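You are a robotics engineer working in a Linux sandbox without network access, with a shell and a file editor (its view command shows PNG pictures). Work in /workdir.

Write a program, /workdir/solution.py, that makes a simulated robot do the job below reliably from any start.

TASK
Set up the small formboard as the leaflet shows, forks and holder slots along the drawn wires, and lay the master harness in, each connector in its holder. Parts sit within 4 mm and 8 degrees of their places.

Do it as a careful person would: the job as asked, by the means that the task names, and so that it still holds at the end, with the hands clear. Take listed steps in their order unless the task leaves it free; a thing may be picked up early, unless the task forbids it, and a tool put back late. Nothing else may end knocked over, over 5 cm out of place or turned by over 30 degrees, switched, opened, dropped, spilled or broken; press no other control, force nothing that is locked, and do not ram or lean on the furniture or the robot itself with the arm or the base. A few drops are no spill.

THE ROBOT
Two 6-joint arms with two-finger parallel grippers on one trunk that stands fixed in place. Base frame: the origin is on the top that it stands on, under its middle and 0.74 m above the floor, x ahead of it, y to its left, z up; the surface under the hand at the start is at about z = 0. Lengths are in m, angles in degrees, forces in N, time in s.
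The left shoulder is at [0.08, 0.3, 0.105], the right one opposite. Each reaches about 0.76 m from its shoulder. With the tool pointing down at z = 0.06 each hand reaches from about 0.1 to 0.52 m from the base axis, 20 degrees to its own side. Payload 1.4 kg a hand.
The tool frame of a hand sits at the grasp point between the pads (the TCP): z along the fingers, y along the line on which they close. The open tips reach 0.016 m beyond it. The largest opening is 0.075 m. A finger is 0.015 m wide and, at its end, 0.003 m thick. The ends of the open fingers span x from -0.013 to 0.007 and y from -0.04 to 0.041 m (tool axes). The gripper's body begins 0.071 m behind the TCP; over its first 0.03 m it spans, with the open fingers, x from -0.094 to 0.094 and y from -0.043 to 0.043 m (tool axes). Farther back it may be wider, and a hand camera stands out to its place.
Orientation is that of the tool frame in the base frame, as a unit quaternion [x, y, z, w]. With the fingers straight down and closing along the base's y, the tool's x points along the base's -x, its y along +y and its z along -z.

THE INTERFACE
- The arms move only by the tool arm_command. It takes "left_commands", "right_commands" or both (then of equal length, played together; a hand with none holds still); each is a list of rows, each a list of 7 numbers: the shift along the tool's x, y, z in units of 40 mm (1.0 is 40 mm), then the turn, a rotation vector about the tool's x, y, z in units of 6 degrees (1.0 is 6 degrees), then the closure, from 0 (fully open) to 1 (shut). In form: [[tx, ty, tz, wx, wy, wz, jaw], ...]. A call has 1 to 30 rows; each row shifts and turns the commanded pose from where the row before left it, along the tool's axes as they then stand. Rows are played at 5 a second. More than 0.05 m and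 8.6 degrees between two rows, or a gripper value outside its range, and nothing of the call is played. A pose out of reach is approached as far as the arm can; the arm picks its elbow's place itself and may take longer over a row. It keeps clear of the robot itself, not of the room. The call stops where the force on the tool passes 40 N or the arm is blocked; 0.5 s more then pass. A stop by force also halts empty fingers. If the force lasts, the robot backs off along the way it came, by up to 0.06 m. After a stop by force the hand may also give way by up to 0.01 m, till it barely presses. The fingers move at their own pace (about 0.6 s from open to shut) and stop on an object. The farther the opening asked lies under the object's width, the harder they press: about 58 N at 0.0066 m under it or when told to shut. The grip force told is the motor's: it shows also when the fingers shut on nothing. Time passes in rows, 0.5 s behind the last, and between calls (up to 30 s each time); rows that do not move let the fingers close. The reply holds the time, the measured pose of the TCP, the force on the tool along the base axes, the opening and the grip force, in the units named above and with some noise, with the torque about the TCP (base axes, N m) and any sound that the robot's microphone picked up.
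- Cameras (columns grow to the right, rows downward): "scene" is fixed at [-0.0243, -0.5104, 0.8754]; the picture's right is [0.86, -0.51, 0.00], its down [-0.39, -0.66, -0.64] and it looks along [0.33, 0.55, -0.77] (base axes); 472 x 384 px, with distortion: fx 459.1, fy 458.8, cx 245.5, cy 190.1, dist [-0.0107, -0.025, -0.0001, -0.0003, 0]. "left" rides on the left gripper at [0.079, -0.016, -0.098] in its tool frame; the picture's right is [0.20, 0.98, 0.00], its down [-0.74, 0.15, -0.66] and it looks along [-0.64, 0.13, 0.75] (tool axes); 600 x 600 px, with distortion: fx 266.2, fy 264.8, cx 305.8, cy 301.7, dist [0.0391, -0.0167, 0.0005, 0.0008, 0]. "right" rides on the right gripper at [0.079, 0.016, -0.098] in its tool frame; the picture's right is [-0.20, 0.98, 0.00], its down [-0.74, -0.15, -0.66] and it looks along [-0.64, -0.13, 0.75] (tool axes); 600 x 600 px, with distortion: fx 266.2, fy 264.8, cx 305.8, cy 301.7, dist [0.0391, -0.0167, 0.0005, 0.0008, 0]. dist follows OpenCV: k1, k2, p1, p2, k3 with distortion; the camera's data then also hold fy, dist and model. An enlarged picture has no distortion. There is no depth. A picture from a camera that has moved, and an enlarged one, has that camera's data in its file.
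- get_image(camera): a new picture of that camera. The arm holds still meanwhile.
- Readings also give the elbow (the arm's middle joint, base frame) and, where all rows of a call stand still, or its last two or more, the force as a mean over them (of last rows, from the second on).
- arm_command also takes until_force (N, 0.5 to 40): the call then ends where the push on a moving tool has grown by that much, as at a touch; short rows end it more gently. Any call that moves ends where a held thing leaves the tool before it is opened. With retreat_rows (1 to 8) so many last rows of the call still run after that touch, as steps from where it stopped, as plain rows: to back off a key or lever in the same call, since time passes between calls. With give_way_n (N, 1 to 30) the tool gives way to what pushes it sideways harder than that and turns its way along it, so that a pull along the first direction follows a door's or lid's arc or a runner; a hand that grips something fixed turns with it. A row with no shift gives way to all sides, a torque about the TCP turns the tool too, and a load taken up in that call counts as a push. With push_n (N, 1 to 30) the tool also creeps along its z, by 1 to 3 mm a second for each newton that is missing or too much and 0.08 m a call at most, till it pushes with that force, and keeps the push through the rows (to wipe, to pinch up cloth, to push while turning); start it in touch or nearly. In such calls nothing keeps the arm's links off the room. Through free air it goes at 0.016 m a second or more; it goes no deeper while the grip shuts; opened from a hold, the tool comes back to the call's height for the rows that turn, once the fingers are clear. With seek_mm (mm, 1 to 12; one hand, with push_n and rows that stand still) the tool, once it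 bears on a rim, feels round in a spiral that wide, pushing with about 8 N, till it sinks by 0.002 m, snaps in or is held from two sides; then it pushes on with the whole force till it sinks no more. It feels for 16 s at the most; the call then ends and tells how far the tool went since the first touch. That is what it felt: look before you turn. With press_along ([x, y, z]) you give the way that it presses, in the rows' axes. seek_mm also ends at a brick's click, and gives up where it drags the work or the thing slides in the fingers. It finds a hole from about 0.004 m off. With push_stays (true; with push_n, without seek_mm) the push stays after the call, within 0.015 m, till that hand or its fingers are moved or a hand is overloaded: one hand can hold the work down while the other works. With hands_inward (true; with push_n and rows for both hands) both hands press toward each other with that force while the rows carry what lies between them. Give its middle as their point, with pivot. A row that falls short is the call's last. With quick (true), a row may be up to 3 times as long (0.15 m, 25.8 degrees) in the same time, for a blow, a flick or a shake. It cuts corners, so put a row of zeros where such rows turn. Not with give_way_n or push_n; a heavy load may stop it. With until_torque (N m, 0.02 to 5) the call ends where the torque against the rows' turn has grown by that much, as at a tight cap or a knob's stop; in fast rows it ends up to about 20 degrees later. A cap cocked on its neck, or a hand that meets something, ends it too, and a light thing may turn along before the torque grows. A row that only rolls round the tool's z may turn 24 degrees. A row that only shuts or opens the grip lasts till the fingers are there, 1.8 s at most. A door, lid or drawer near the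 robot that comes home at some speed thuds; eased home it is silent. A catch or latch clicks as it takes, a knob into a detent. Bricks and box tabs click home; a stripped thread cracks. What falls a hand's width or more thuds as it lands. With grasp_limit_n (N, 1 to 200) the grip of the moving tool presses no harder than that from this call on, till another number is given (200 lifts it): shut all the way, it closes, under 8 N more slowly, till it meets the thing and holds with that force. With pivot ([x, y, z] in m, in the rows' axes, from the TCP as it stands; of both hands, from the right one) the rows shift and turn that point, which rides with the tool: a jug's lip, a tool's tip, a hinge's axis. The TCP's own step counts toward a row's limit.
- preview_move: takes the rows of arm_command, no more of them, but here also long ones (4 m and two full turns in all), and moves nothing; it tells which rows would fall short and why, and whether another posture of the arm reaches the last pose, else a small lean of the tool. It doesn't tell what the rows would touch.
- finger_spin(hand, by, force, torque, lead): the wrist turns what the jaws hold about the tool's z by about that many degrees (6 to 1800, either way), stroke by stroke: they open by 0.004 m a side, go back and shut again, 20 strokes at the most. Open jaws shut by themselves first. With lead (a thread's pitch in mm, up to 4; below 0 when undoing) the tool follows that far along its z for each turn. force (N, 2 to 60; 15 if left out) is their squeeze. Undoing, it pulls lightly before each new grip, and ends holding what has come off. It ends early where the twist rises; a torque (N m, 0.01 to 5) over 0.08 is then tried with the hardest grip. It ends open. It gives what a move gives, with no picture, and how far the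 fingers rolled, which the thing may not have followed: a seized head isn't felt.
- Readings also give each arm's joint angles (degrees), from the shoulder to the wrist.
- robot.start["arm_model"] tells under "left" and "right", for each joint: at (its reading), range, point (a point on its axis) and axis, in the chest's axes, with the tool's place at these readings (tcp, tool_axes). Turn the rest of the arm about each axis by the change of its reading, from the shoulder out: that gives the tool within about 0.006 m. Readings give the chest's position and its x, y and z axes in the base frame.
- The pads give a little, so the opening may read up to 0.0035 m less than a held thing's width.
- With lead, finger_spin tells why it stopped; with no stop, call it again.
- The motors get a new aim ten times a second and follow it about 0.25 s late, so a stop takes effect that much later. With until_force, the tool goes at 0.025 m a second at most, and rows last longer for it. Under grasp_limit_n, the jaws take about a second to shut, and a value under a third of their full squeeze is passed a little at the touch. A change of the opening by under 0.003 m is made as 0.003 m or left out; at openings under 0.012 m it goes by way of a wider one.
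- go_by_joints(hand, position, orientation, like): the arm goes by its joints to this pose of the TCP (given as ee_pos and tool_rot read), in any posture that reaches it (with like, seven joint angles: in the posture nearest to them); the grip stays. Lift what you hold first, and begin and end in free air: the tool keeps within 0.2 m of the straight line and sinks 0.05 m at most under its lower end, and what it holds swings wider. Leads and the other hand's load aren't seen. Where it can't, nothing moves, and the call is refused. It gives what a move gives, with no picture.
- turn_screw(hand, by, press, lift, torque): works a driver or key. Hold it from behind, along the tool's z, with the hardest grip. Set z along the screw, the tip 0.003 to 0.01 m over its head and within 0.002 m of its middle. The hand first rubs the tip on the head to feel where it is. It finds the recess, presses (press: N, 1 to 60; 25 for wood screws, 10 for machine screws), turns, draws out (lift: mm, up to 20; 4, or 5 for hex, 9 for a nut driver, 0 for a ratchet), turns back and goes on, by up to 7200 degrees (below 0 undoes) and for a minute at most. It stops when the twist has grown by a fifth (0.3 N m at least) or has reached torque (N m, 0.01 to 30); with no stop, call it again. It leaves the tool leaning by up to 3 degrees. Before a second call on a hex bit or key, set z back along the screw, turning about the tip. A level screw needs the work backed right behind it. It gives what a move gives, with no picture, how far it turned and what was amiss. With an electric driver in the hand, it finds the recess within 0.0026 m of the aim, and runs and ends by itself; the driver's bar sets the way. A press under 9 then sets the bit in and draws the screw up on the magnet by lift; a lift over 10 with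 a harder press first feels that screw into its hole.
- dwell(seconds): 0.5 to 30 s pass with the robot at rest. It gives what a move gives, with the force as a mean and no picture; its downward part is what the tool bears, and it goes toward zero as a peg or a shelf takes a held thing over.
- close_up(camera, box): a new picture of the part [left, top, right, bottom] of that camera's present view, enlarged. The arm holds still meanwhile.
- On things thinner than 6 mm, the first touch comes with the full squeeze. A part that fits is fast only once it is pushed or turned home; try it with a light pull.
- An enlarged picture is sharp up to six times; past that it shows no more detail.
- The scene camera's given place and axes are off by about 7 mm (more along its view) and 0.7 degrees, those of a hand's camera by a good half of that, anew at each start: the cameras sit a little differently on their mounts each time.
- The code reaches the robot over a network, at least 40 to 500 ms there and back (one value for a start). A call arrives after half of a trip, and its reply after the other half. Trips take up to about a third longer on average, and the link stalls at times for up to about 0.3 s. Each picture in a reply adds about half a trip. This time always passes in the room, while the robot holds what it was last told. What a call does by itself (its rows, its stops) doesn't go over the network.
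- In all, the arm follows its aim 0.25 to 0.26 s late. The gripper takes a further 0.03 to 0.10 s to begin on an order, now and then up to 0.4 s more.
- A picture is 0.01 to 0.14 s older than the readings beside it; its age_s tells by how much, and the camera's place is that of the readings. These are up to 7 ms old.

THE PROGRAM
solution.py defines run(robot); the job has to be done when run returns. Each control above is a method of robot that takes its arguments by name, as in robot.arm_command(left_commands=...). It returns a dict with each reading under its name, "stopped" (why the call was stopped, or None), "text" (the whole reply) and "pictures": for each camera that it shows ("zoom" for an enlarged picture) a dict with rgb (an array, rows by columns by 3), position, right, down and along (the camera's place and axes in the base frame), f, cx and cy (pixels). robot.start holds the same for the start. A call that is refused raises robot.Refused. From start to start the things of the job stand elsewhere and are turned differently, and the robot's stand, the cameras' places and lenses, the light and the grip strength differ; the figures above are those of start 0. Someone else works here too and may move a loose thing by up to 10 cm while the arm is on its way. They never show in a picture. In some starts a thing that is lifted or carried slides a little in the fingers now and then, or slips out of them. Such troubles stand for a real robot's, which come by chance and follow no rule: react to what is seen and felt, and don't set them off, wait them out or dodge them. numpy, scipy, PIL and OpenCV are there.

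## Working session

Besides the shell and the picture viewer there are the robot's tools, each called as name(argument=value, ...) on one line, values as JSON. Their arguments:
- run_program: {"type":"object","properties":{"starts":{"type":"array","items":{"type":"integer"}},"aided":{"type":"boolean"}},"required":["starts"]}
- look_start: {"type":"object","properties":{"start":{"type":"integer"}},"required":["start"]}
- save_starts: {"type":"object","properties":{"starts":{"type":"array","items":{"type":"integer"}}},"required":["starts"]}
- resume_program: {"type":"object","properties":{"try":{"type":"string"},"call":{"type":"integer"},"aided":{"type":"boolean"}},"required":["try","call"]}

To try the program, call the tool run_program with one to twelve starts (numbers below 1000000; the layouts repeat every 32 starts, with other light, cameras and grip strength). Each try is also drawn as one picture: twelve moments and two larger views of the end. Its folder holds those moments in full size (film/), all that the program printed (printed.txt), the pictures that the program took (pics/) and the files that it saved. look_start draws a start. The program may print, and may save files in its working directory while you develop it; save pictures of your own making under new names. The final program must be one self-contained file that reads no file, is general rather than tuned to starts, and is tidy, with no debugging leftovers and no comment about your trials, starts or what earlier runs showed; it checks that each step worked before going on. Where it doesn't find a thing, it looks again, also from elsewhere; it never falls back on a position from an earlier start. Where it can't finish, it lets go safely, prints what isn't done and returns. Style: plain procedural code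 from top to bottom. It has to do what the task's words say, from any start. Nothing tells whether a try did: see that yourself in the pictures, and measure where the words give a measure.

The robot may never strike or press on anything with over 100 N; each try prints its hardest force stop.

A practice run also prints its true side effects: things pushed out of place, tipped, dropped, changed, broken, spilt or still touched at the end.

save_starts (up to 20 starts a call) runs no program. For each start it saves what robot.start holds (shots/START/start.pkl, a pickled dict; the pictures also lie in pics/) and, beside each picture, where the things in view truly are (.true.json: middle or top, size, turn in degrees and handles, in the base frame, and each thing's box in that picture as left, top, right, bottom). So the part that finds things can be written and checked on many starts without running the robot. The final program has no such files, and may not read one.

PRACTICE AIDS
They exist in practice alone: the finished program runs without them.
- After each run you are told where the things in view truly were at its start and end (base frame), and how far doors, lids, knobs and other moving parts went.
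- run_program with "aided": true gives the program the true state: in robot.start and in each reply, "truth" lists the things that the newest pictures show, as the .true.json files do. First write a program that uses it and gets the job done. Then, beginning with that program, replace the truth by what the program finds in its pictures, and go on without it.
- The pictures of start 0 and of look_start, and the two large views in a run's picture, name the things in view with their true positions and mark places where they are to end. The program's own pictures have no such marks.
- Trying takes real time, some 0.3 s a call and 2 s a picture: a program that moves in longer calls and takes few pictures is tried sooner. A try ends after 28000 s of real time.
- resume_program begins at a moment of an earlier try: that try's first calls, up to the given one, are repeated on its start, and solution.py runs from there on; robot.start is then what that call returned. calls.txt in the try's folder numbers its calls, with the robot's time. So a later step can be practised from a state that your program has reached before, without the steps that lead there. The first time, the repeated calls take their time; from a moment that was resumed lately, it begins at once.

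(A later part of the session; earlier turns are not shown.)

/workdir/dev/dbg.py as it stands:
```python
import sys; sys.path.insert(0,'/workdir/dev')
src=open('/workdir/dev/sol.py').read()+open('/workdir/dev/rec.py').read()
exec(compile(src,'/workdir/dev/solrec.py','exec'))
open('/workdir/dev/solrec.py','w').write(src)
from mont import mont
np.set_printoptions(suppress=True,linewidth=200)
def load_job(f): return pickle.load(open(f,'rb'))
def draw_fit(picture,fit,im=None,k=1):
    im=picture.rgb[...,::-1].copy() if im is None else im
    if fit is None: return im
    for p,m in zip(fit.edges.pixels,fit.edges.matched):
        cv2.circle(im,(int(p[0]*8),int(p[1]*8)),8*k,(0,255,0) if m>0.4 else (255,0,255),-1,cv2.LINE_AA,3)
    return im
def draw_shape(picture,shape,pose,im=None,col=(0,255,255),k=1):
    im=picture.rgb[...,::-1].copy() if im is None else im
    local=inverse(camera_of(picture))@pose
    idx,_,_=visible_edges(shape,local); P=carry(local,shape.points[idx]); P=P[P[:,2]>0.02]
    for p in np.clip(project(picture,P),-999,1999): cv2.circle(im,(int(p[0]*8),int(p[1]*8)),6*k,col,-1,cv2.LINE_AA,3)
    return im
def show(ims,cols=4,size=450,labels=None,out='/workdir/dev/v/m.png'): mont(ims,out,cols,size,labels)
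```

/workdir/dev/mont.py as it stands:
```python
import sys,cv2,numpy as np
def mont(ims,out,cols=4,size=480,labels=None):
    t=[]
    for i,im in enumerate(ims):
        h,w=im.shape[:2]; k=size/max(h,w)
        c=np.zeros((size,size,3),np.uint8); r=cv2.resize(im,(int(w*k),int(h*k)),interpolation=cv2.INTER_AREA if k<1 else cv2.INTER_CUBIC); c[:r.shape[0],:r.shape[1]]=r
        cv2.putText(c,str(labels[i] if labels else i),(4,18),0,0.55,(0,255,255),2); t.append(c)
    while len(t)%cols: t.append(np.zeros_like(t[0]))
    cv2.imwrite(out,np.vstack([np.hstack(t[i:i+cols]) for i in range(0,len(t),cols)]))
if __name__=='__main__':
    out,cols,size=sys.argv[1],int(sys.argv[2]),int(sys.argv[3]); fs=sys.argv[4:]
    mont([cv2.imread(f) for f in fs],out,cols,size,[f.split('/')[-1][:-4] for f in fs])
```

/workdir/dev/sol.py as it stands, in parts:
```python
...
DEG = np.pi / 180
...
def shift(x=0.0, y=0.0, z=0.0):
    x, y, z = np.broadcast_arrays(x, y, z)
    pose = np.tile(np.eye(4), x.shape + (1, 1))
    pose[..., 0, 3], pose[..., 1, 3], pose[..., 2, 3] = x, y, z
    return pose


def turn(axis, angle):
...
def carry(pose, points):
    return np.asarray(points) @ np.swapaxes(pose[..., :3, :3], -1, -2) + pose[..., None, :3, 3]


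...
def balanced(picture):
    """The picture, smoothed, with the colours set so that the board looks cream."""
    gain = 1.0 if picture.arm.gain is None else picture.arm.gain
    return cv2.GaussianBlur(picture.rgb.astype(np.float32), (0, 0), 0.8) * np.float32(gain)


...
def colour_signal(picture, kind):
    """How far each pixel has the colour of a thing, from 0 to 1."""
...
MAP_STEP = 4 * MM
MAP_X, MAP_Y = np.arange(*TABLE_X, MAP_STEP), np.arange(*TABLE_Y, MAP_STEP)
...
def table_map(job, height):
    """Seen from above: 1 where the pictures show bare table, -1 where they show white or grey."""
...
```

run_program(starts=[5,6,11,14,24,10], aided=true)

```text
start 5: the program ran to its end; ended at 385 s after 166 calls; force stops 0; side effects: none; picture: runs/009_start5/film.png
truly, at the start (base frame, m): routing fork middle [0.143, -0.014, 0.027], turned -3.0 degrees; routing fork middle [0.148, -0.122, 0.027], turned 139.0 degrees; routing fork middle [0.125, -0.179, 0.027], turned 173.0 degrees; routing fork middle [0.592, -0.124, 0.027], turned -21.0 degrees; routing fork middle [0.519, -0.037, 0.015], turned -28.0 degrees; routing fork middle [0.172, -0.217, 0.027], turned -62.0 degrees; routing fork middle [0.469, 0.204, 0.027], turned 89.0 degrees; corner post middle [0.54, -0.11, 0.027], turned 69.0 degrees; corner post middle [0.176, -0.262, 0.027], turned -180.0 degrees; connector holder middle [0.365, -0.031, 0.017], turned 93.0 degrees; connector holder middle [0.481, 0.075, 0.02], turned 8.0 degrees; connector holder middle [0.505, -0.271, 0.02], turned 145.0 degrees; connector holder middle [0.186, -0.05, 0.017], turned -8.0 degrees; connector holder middle [0.441, -0.268, 0.02], turned -129.0 degrees; master harness middle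 [0.262, 0.622, 0.009], turned -121.0 degrees; fixture block middle [0.35, -0.135, 0.011], turned -90.0 degrees
truly, at the end (base frame, m): routing fork middle [0.143, -0.014, 0.027], turned -3.0 degrees; routing fork middle [0.148, -0.122, 0.027], turned 139.0 degrees; routing fork middle [0.125, -0.179, 0.027], turned 173.0 degrees; routing fork middle [0.592, -0.124, 0.027], turned -21.0 degrees; routing fork middle [0.519, -0.037, 0.015], turned -28.0 degrees; routing fork middle [0.172, -0.217, 0.027], turned -62.0 degrees; routing fork middle [0.469, 0.204, 0.027], turned 89.0 degrees; connector holder middle [0.365, -0.031, 0.017], turned 93.0 degrees; connector holder middle [0.481, 0.075, 0.02], turned 8.0 degrees; connector holder middle [0.505, -0.271, 0.02], turned 145.0 degrees; connector holder middle [0.186, -0.05, 0.017], turned -8.0 degrees; connector holder middle [0.387, -0.295, 0.019], turned -98.0 degrees; master harness middle [0.262, 0.622, 0.009], turned -121.0 degrees; fixture block middle [0.35, -0.135, 0.011], turned -90.0 degrees; leaflet middle [0.64, 0.156, 0.133], turned -92.0 degrees
[104 238s] 44 [[332.7, 200.4, 25.5, 0.0, 0.0, -89.7], [354.0, -134.4, 21.0, -0.0, -0.0, 0.2], None] 3.5
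[166 385s] [3, 3, 3, 0, 3, 3, 3, 3, 0, 3, 0, 3, 0, 3] 38.482103641

start 6: the program ran to its end; ended at 362 s after 164 calls; force stops 0; side effects: none; picture: runs/009_start6/film.png
truly, at the start (base frame, m): routing fork middle [0.488, 0.2, 0.015], turned -31.0 degrees; routing fork middle [0.192, 0.027, 0.027], turned 128.0 degrees; routing fork middle [0.534, -0.009, 0.027], turned 113.0 degrees; routing fork middle [0.036, -0.09, 0.027], turned 80.0 degrees; routing fork middle [0.384, -0.307, 0.027], turned 87.0 degrees; routing fork middle [0.534, -0.168, 0.027], turned 172.0 degrees; routing fork middle [0.247, -0.267, 0.007], turned 132.0 degrees; corner post middle [0.156, -0.103, 0.027], turned 59.0 degrees; corner post middle [0.2, -0.284, 0.027], turned -164.0 degrees; connector holder middle [0.362, -0.033, 0.02], turned -54.0 degrees; connector holder middle [0.447, -0.263, 0.02], turned 21.0 degrees; connector holder middle [0.177, -0.063, 0.019], turned 164.0 degrees; connector holder middle [0.586, -0.082, 0.02], turned 57.0 degrees; connector holder middle [0.108, 0.085, 0.02], turned 101.0 degrees; master harness middle [0.319, 0.586, 0.009], turned -66.0 degrees; fixture block middle [0.35, -0.135, 0.011], turned -90.0 degrees
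truly, at the end (base frame, m): routing fork middle [0.488, 0.2, 0.015], turned -31.0 degrees; routing fork middle [0.192, 0.027, 0.027], turned 128.0 degrees; routing fork middle [0.534, -0.009, 0.027], turned 113.0 degrees; routing fork middle [0.036, -0.09, 0.027], turned 80.0 degrees; routing fork middle [0.247, -0.267, 0.007], turned 132.0 degrees; corner post middle [0.156, -0.103, 0.027], turned 59.0 degrees; corner post middle [0.2, -0.284, 0.027], turned -164.0 degrees; connector holder middle [0.362, -0.033, 0.02], turned -54.0 degrees; connector holder middle [0.177, -0.063, 0.019], turned 164.0 degrees; connector holder middle [0.119, -0.005, 0.017], turned 67.0 degrees; master harness middle [0.319, 0.586, 0.009], turned -66.0 degrees; fixture block middle [0.35, -0.135, 0.011], turned -90.0 degrees; leaflet middle [0.608, 0.249, 0.133], turned -96.0 degrees
[95 214s] 40 [[325.7, 196.5, 25.5, -0.0, -0.0, -90.3], [343.5, -138.7, 21.0, -0.0, 0.0, -0.4], None] 3.8
[164 362s] [0, 3, 3, 3, 3, 3, 3, 3, 0, 3, 3, 0, 3, 3] 33.492943513

start 11: the program ran to its end; ended at 382 s after 177 calls; force stops 0; side effects: none; picture: runs/009_start11/film.png
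truly, at the start (base frame, m): routing fork middle [0.272, -0.027, 0.017], turned -90.0 degrees; routing fork middle [0.31, -0.28, 0.027], turned 80.0 degrees; routing fork middle [0.539, -0.256, 0.027], turned 87.0 degrees; routing fork middle [0.463, -0.268, 0.027], turned -14.0 degrees; routing fork middle [0.071, -0.101, 0.027], turned 22.0 degrees; routing fork middle [0.147, -0.103, 0.027], turned 99.0 degrees; corner post middle [0.478, 0.191, 0.027], turned -39.0 degrees; corner post middle [0.008, -0.174, 0.007], turned 46.0 degrees; connector holder middle [0.534, -0.159, 0.02], turned -178.0 degrees; connector holder middle [0.124, 0.033, 0.02], turned 102.0 degrees; connector holder middle [0.496, 0.04, 0.02], turned -80.0 degrees; connector holder middle [0.232, -0.031, 0.017], turned 90.0 degrees; connector holder middle [0.379, -0.274, 0.02], turned 152.0 degrees; master harness middle [0.189, 0.576, 0.009], turned 29.0 degrees; fixture block middle [0.35, -0.135, 0.011], turned -90.0 degrees; leaflet middle [0.629, 0.23, 0.133], turned -90.0 degrees
truly, at the end (base frame, m): routing fork middle [0.272, -0.027, 0.017], turned -90.0 degrees; routing fork middle [0.31, -0.28, 0.027], turned 80.0 degrees; routing fork middle [0.539, -0.256, 0.027], turned 87.0 degrees; routing fork middle [0.463, -0.268, 0.027], turned -14.0 degrees; routing fork middle [0.071, -0.101, 0.027], turned 22.0 degrees; routing fork middle [0.429, -0.033, 0.027], turned 77.0 degrees; routing fork middle [0.147, -0.103, 0.027], turned 99.0 degrees; corner post middle [0.478, 0.191, 0.027], turned -39.0 degrees; corner post middle [0.008, -0.174, 0.007], turned 46.0 degrees; connector holder middle [0.534, -0.159, 0.02], turned -178.0 degrees; connector holder middle [0.124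, 0.033, 0.02], turned 102.0 degrees; connector holder middle [0.496, 0.04, 0.02], turned -80.0 degrees; connector holder middle [0.232, -0.031, 0.017], turned 90.0 degrees; connector holder middle [0.379, -0.274, 0.02], turned 152.0 degrees; master harness middle [0.189, 0.576, 0.009], turned 29.0 degrees; fixture block middle [0.35, -0.135, 0.011], turned -90.0 degrees
[90 194s] 43 [[317.2, 202.3, 25.5, 0.0, 0.0, -89.2], [341.6, -132.0, 21.0, -0.0, -0.0, 0.8], [523.8, 232.2, 0.0, 0.0, 0.0, -88.9]] 3.7
[177 382s] [3, 3, 3, 3, 3, 3, 3, 3, 3, 3, 3, 3, 3, 3] 36.470814299

start 14: the program ran to its end; ended at 395 s after 188 calls; force stops 0; side effects: none; picture: runs/009_start14/film.png
truly, at the start (base frame, m): routing fork middle [0.355, -0.363, 0.012], turned -2.0 degrees; routing fork middle [0.48, -0.108, 0.027], turned -165.0 degrees; routing fork middle [0.345, -0.122, 0.027], turned -142.0 degrees; routing fork middle [0.406, -0.373, 0.027], turned -146.0 degrees; routing fork middle [0.166, -0.031, 0.007], turned -178.0 degrees; routing fork middle [0.132, -0.164, 0.027], turned 13.0 degrees; corner post middle [0.105, 0.062, 0.027], turned 8.0 degrees; corner post middle [0.486, -0.068, 0.027], turned -81.0 degrees; connector holder middle [0.269, -0.41, 0.02], turned 8.0 degrees; connector holder middle [0.132, -0.081, 0.02], turned -59.0 degrees; connector holder middle [0.056, -0.147, 0.02], turned -51.0 degrees; connector holder middle [0.513, -0.177, 0.02], turned -111.0 degrees; connector holder middle [0.521, -0.311, 0.017], turned 99.0 degrees; master harness middle [0.304, 0.518, 0.009], turned -140.0 degrees; fixture block middle [0.35, -0.235, 0.011], turned -90.0 degrees; leaflet middle [0.633, 0.12, 0.133], turned -89.0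 degrees
truly, at the end (base frame, m): routing fork middle [0.355, -0.363, 0.012], turned -2.0 degrees; routing fork middle [0.48, -0.108, 0.027], turned -165.0 degrees; routing fork middle [0.345, -0.122, 0.027], turned -142.0 degrees; routing fork middle [0.57, -0.194, 0.027], turned 152.0 degrees; routing fork middle [0.406, -0.373, 0.027], turned -146.0 degrees; routing fork middle [0.166, -0.031, 0.007], turned -178.0 degrees; routing fork middle [0.132, -0.164, 0.027], turned 13.0 degrees; corner post middle [0.105, 0.062, 0.027], turned 8.0 degrees; corner post middle [0.486, -0.068, 0.027], turned -81.0 degrees; connector holder middle [0.269, -0.41, 0.02], turned 8.0 degrees; connector holder middle [0.132, -0.081, 0.02], turned -59.0 degrees; connector holder middle [0.056, -0.147, 0.02], turned -51.0 degrees; connector holder middle [0.513, -0.177, 0.02], turned -111.0 degrees; connector holder middle [0.521, -0.311, 0.017], turned 99.0 degrees; master harness middle [0.304, 0.518, 0.009], turned -140.0 degrees; fixture block middle [0.35, -0.235, 0.011], turned -90.0 degrees
[103 228s] 43 [[327.9, 96.1, 25.5, -0.0, -0.0, -90.3], [346.1, -238.5, 21.0, -0.0, 0.0, -0.2], [540.1, 115.9, 0.0, 0.0, 0.0, -89.6]] 3.0
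[188 395s] [3, 3, 3, 3, 3, 3, 3, 3, 3, 3, 3, 3, 3, 3] 36.563909576

start 24: the program ran to its end; ended at 410 s after 178 calls; force stops 0; side effects: none; picture: runs/009_start24/film.png
truly, at the start (base frame, m): routing fork middle [0.345, -0.032, 0.019], turned 90.0 degrees; routing fork middle [0.122, 0.052, 0.027], turned 24.0 degrees; routing fork middle [0.115, -0.2, 0.027], turned 36.0 degrees; routing fork middle [0.166, 0.061, 0.027], turned -159.0 degrees; routing fork middle [0.545, -0.123, 0.027], turned -12.0 degrees; routing fork middle [0.527, -0.166, 0.027], turned -116.0 degrees; routing fork middle [0.471, 0.183, 0.027], turned 134.0 degrees; corner post middle [0.572, -0.061, 0.027], turned -2.0 degrees; corner post middle [0.292, -0.29, 0.027], turned 40.0 degrees; connector holder middle [0.279, -0.025, 0.019], turned 177.0 degrees; connector holder middle [0.476, 0.047, 0.02], turned 13.0 degrees; connector holder middle [0.178, -0.132, 0.019], turned 166.0 degrees; connector holder middle [0.464, -0.025, 0.018], turned -147.0 degrees; connector holder middle [0.394, -0.293, 0.02], turned 116.0 degrees; master harness middle [0.446, 0.592, 0.009], turned -18.0 degrees; fixture block middle [0.35, -0.135, 0.011], turned -90.0 degrees
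truly, at the end (base frame, m): routing fork middle [0.345, -0.032, 0.019], turned 90.0 degrees; routing fork middle [0.122, 0.052, 0.027], turned 24.0 degrees; routing fork middle [0.115, -0.2, 0.027], turned 36.0 degrees; routing fork middle [0.166, 0.061, 0.027], turned -159.0 degrees; routing fork middle [0.545, -0.123, 0.027], turned -12.0 degrees; routing fork middle [0.527, -0.166, 0.027], turned -116.0 degrees; routing fork middle [0.471, 0.183, 0.027], turned 134.0 degrees; corner post middle [0.572, -0.061, 0.027], turned -2.0 degrees; corner post middle [0.292, -0.29, 0.027], turned 40.0 degrees; connector holder middle [0.279, -0.025, 0.019], turned 177.0 degrees; connector holder middle [0.476, 0.047, 0.02], turned 13.0 degrees; connector holder middle [0.178, -0.132, 0.019], turned 166.0 degrees; connector holder middle [0.464, -0.025, 0.018], turned -147.0 degrees; connector holder middle [0.394, -0.293, 0.02], turned 116.0 degrees; master harness middle [0.446, 0.592, 0.009], turned -18.0 degrees; fixture block middle [0.35, -0.135, 0.011], turned -90.0 degrees
[90 213s] 41 [[321.4, 203.9, 25.5, 0.0, 0.0, -89.6], [343.7, -130.6, 21.0, -0.0, 0.0, 0.4], [519.9, 194.3, 0.0, -0.0, -0.0, -92.1]] 3.5
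[178 409s] [3, 3, 3, 3, 3, 3, 3, 3, 3, 3, 3, 3, 3, 3] 34.033110231

start 10: the program ran to its end; ended at 430 s after 184 calls; force stops 0; side effects: none; picture: runs/009_start10/film.png
truly, at the start (base frame, m): routing fork middle [0.152, -0.227, 0.027], turned 54.0 degrees; routing fork middle [0.076, -0.439, 0.027], turned -124.0 degrees; routing fork middle [0.546, -0.246, 0.027], turned 22.0 degrees; routing fork middle [0.493, -0.123, 0.027], turned -114.0 degrees; routing fork middle [0.401, -0.218, 0.027], turned 103.0 degrees; routing fork middle [0.477, -0.193, 0.027], turned 170.0 degrees; routing fork middle [0.187, -0.045, 0.027], turned 80.0 degrees; corner post middle [0.519, -0.201, 0.027], turned -87.0 degrees; corner post middle [0.35, -0.393, 0.034], turned -90.0 degrees; connector holder middle [0.63, -0.275, 0.02], turned -112.0 degrees; connector holder middle [0.565, -0.349, 0.02], turned 119.0 degrees; connector holder middle [0.295, -0.469, 0.02], turned -28.0 degrees; connector holder middle [0.409, -0.494, 0.02], turned -4.0 degrees; connector holder middle [0.477, -0.451, 0.02], turned -167.0 degrees; master harness middle [0.349, 0.368, 0.009], turned -48.0 degrees; fixture block middle [0.35, -0.335, 0.011], turned -90.0 degrees
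truly, at the end (base frame, m): routing fork middle [0.076, -0.439, 0.027], turned -124.0 degrees; routing fork middle [0.546, -0.246, 0.027], turned 22.0 degrees; routing fork middle [0.493, -0.123, 0.027], turned -114.0 degrees; routing fork middle [0.401, -0.218, 0.027], turned 103.0 degrees; routing fork middle [0.477, -0.193, 0.027], turned 170.0 degrees; routing fork middle [0.187, -0.045, 0.027], turned 80.0 degrees; corner post middle [0.519, -0.201, 0.027], turned -87.0 degrees; corner post middle [0.35, -0.393, 0.034], turned -90.0 degrees; connector holder middle [0.63, -0.275, 0.02], turned -112.0 degrees; connector holder middle [0.565, -0.349, 0.02], turned 119.0 degrees; connector holder middle [0.295, -0.469, 0.02], turned -28.0 degrees; connector holder middle [0.409, -0.494, 0.02], turned -4.0 degrees; connector holder middle [0.477, -0.451, 0.02], turned -167.0 degrees; master harness middle [0.349, 0.368, 0.009], turned -48.0 degrees; fixture block middle [0.35, -0.335, 0.011], turned -90.0 degrees; leaflet middle [0.642, 0.006, 0.133], turned -90.0 degrees
[99 239s] 45 [[331.8, -2.0, 25.5, -0.0, -0.0, -90.9], [346.5, -336.8, 21.0, -0.0, 0.0, -0.8], [548.3, 0.2, 0.0, -0.0, -0.0, -90.9]] 3.2
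[184 429s] [3, 3, 3, 3, 3, 3, 3, 3, 3, 3, 3, 3, 3, 3] 38.671860668
```

```bash
cd /workdir/dev; cat > /tmp/t.py <<'E'
exec(open('/workdir/dev/dbg.py').read())
ims=[]
for r in (5,6,24):
    job=load_job(f'/workdir/runs/009_start{r}/job.pkl')
    im=cv2.cvtColor((table_map(job,0.003)*127+128).astype(np.uint8),cv2.COLOR_GRAY2BGR)
    for t in job.truth:
        if t['name']=='leaflet':
            P=carry(job.to_mine@shift(*t['centre'][:2])@turn(Z,t['yaw']*DEG),np.array([[-0.21,-0.0965,0],[0.21,-0.0965,0]]))
            for p in P: cv2.circle(im,(int((p[1]-MAP_Y[0])/MAP_STEP),int((p[0]-MAP_X[0])/MAP_STEP)),1,(0,0,255),-1)
    ims.append(im[::-1,::-1])
cv2.imwrite('/workdir/dev/v/m.png',cv2.resize(np.vstack(ims),None,fx=2.5,fy=2.5,interpolation=cv2.INTER_NEAREST))
E
python3 /tmp/t.py
```

```text
(no output)
```

View /workdir/dev/v/m.png

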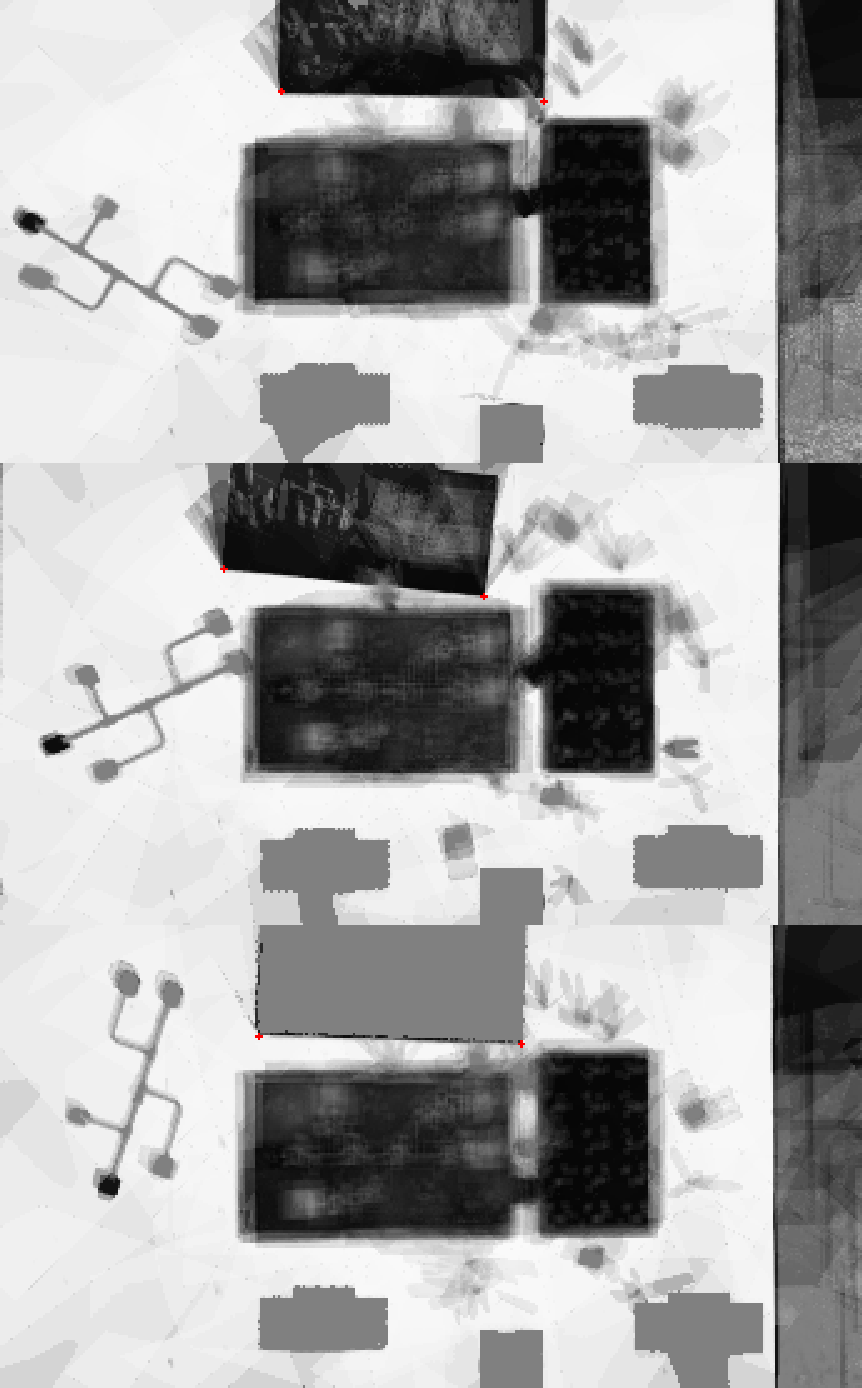

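```bash
cd /workdir/dev; cat > /tmp/t.py <<'E'
exec(open('/workdir/dev/dbg.py').read())
ims=[];lab=[]
for r in (5,6,11,14,24,10):
    job=load_job(f'/workdir/runs/009_start{r}/job.pkl')
    for t,pics in job.close:
        if not pics: continue
        w=np.mean([colour_signal(p,k)[250:350,250:350].mean() for p in pics for k in ('red','orange','yellow','green')])
        if t['tilt']>3 and t['name']!='connector holder' or (t['name']=='connector holder' and w<0.05) or (t['name']=='corner post' and r in(10,11)):
            for p in pics[:2]: ims.append(balanced(p).clip(0,255).astype(np.uint8)[...,::-1]); lab.append(f"{r} {t['tilt']}")
show(ims[:32],8,240,lab)
E
python3 /tmp/t.py
```

```text
(no output)
```

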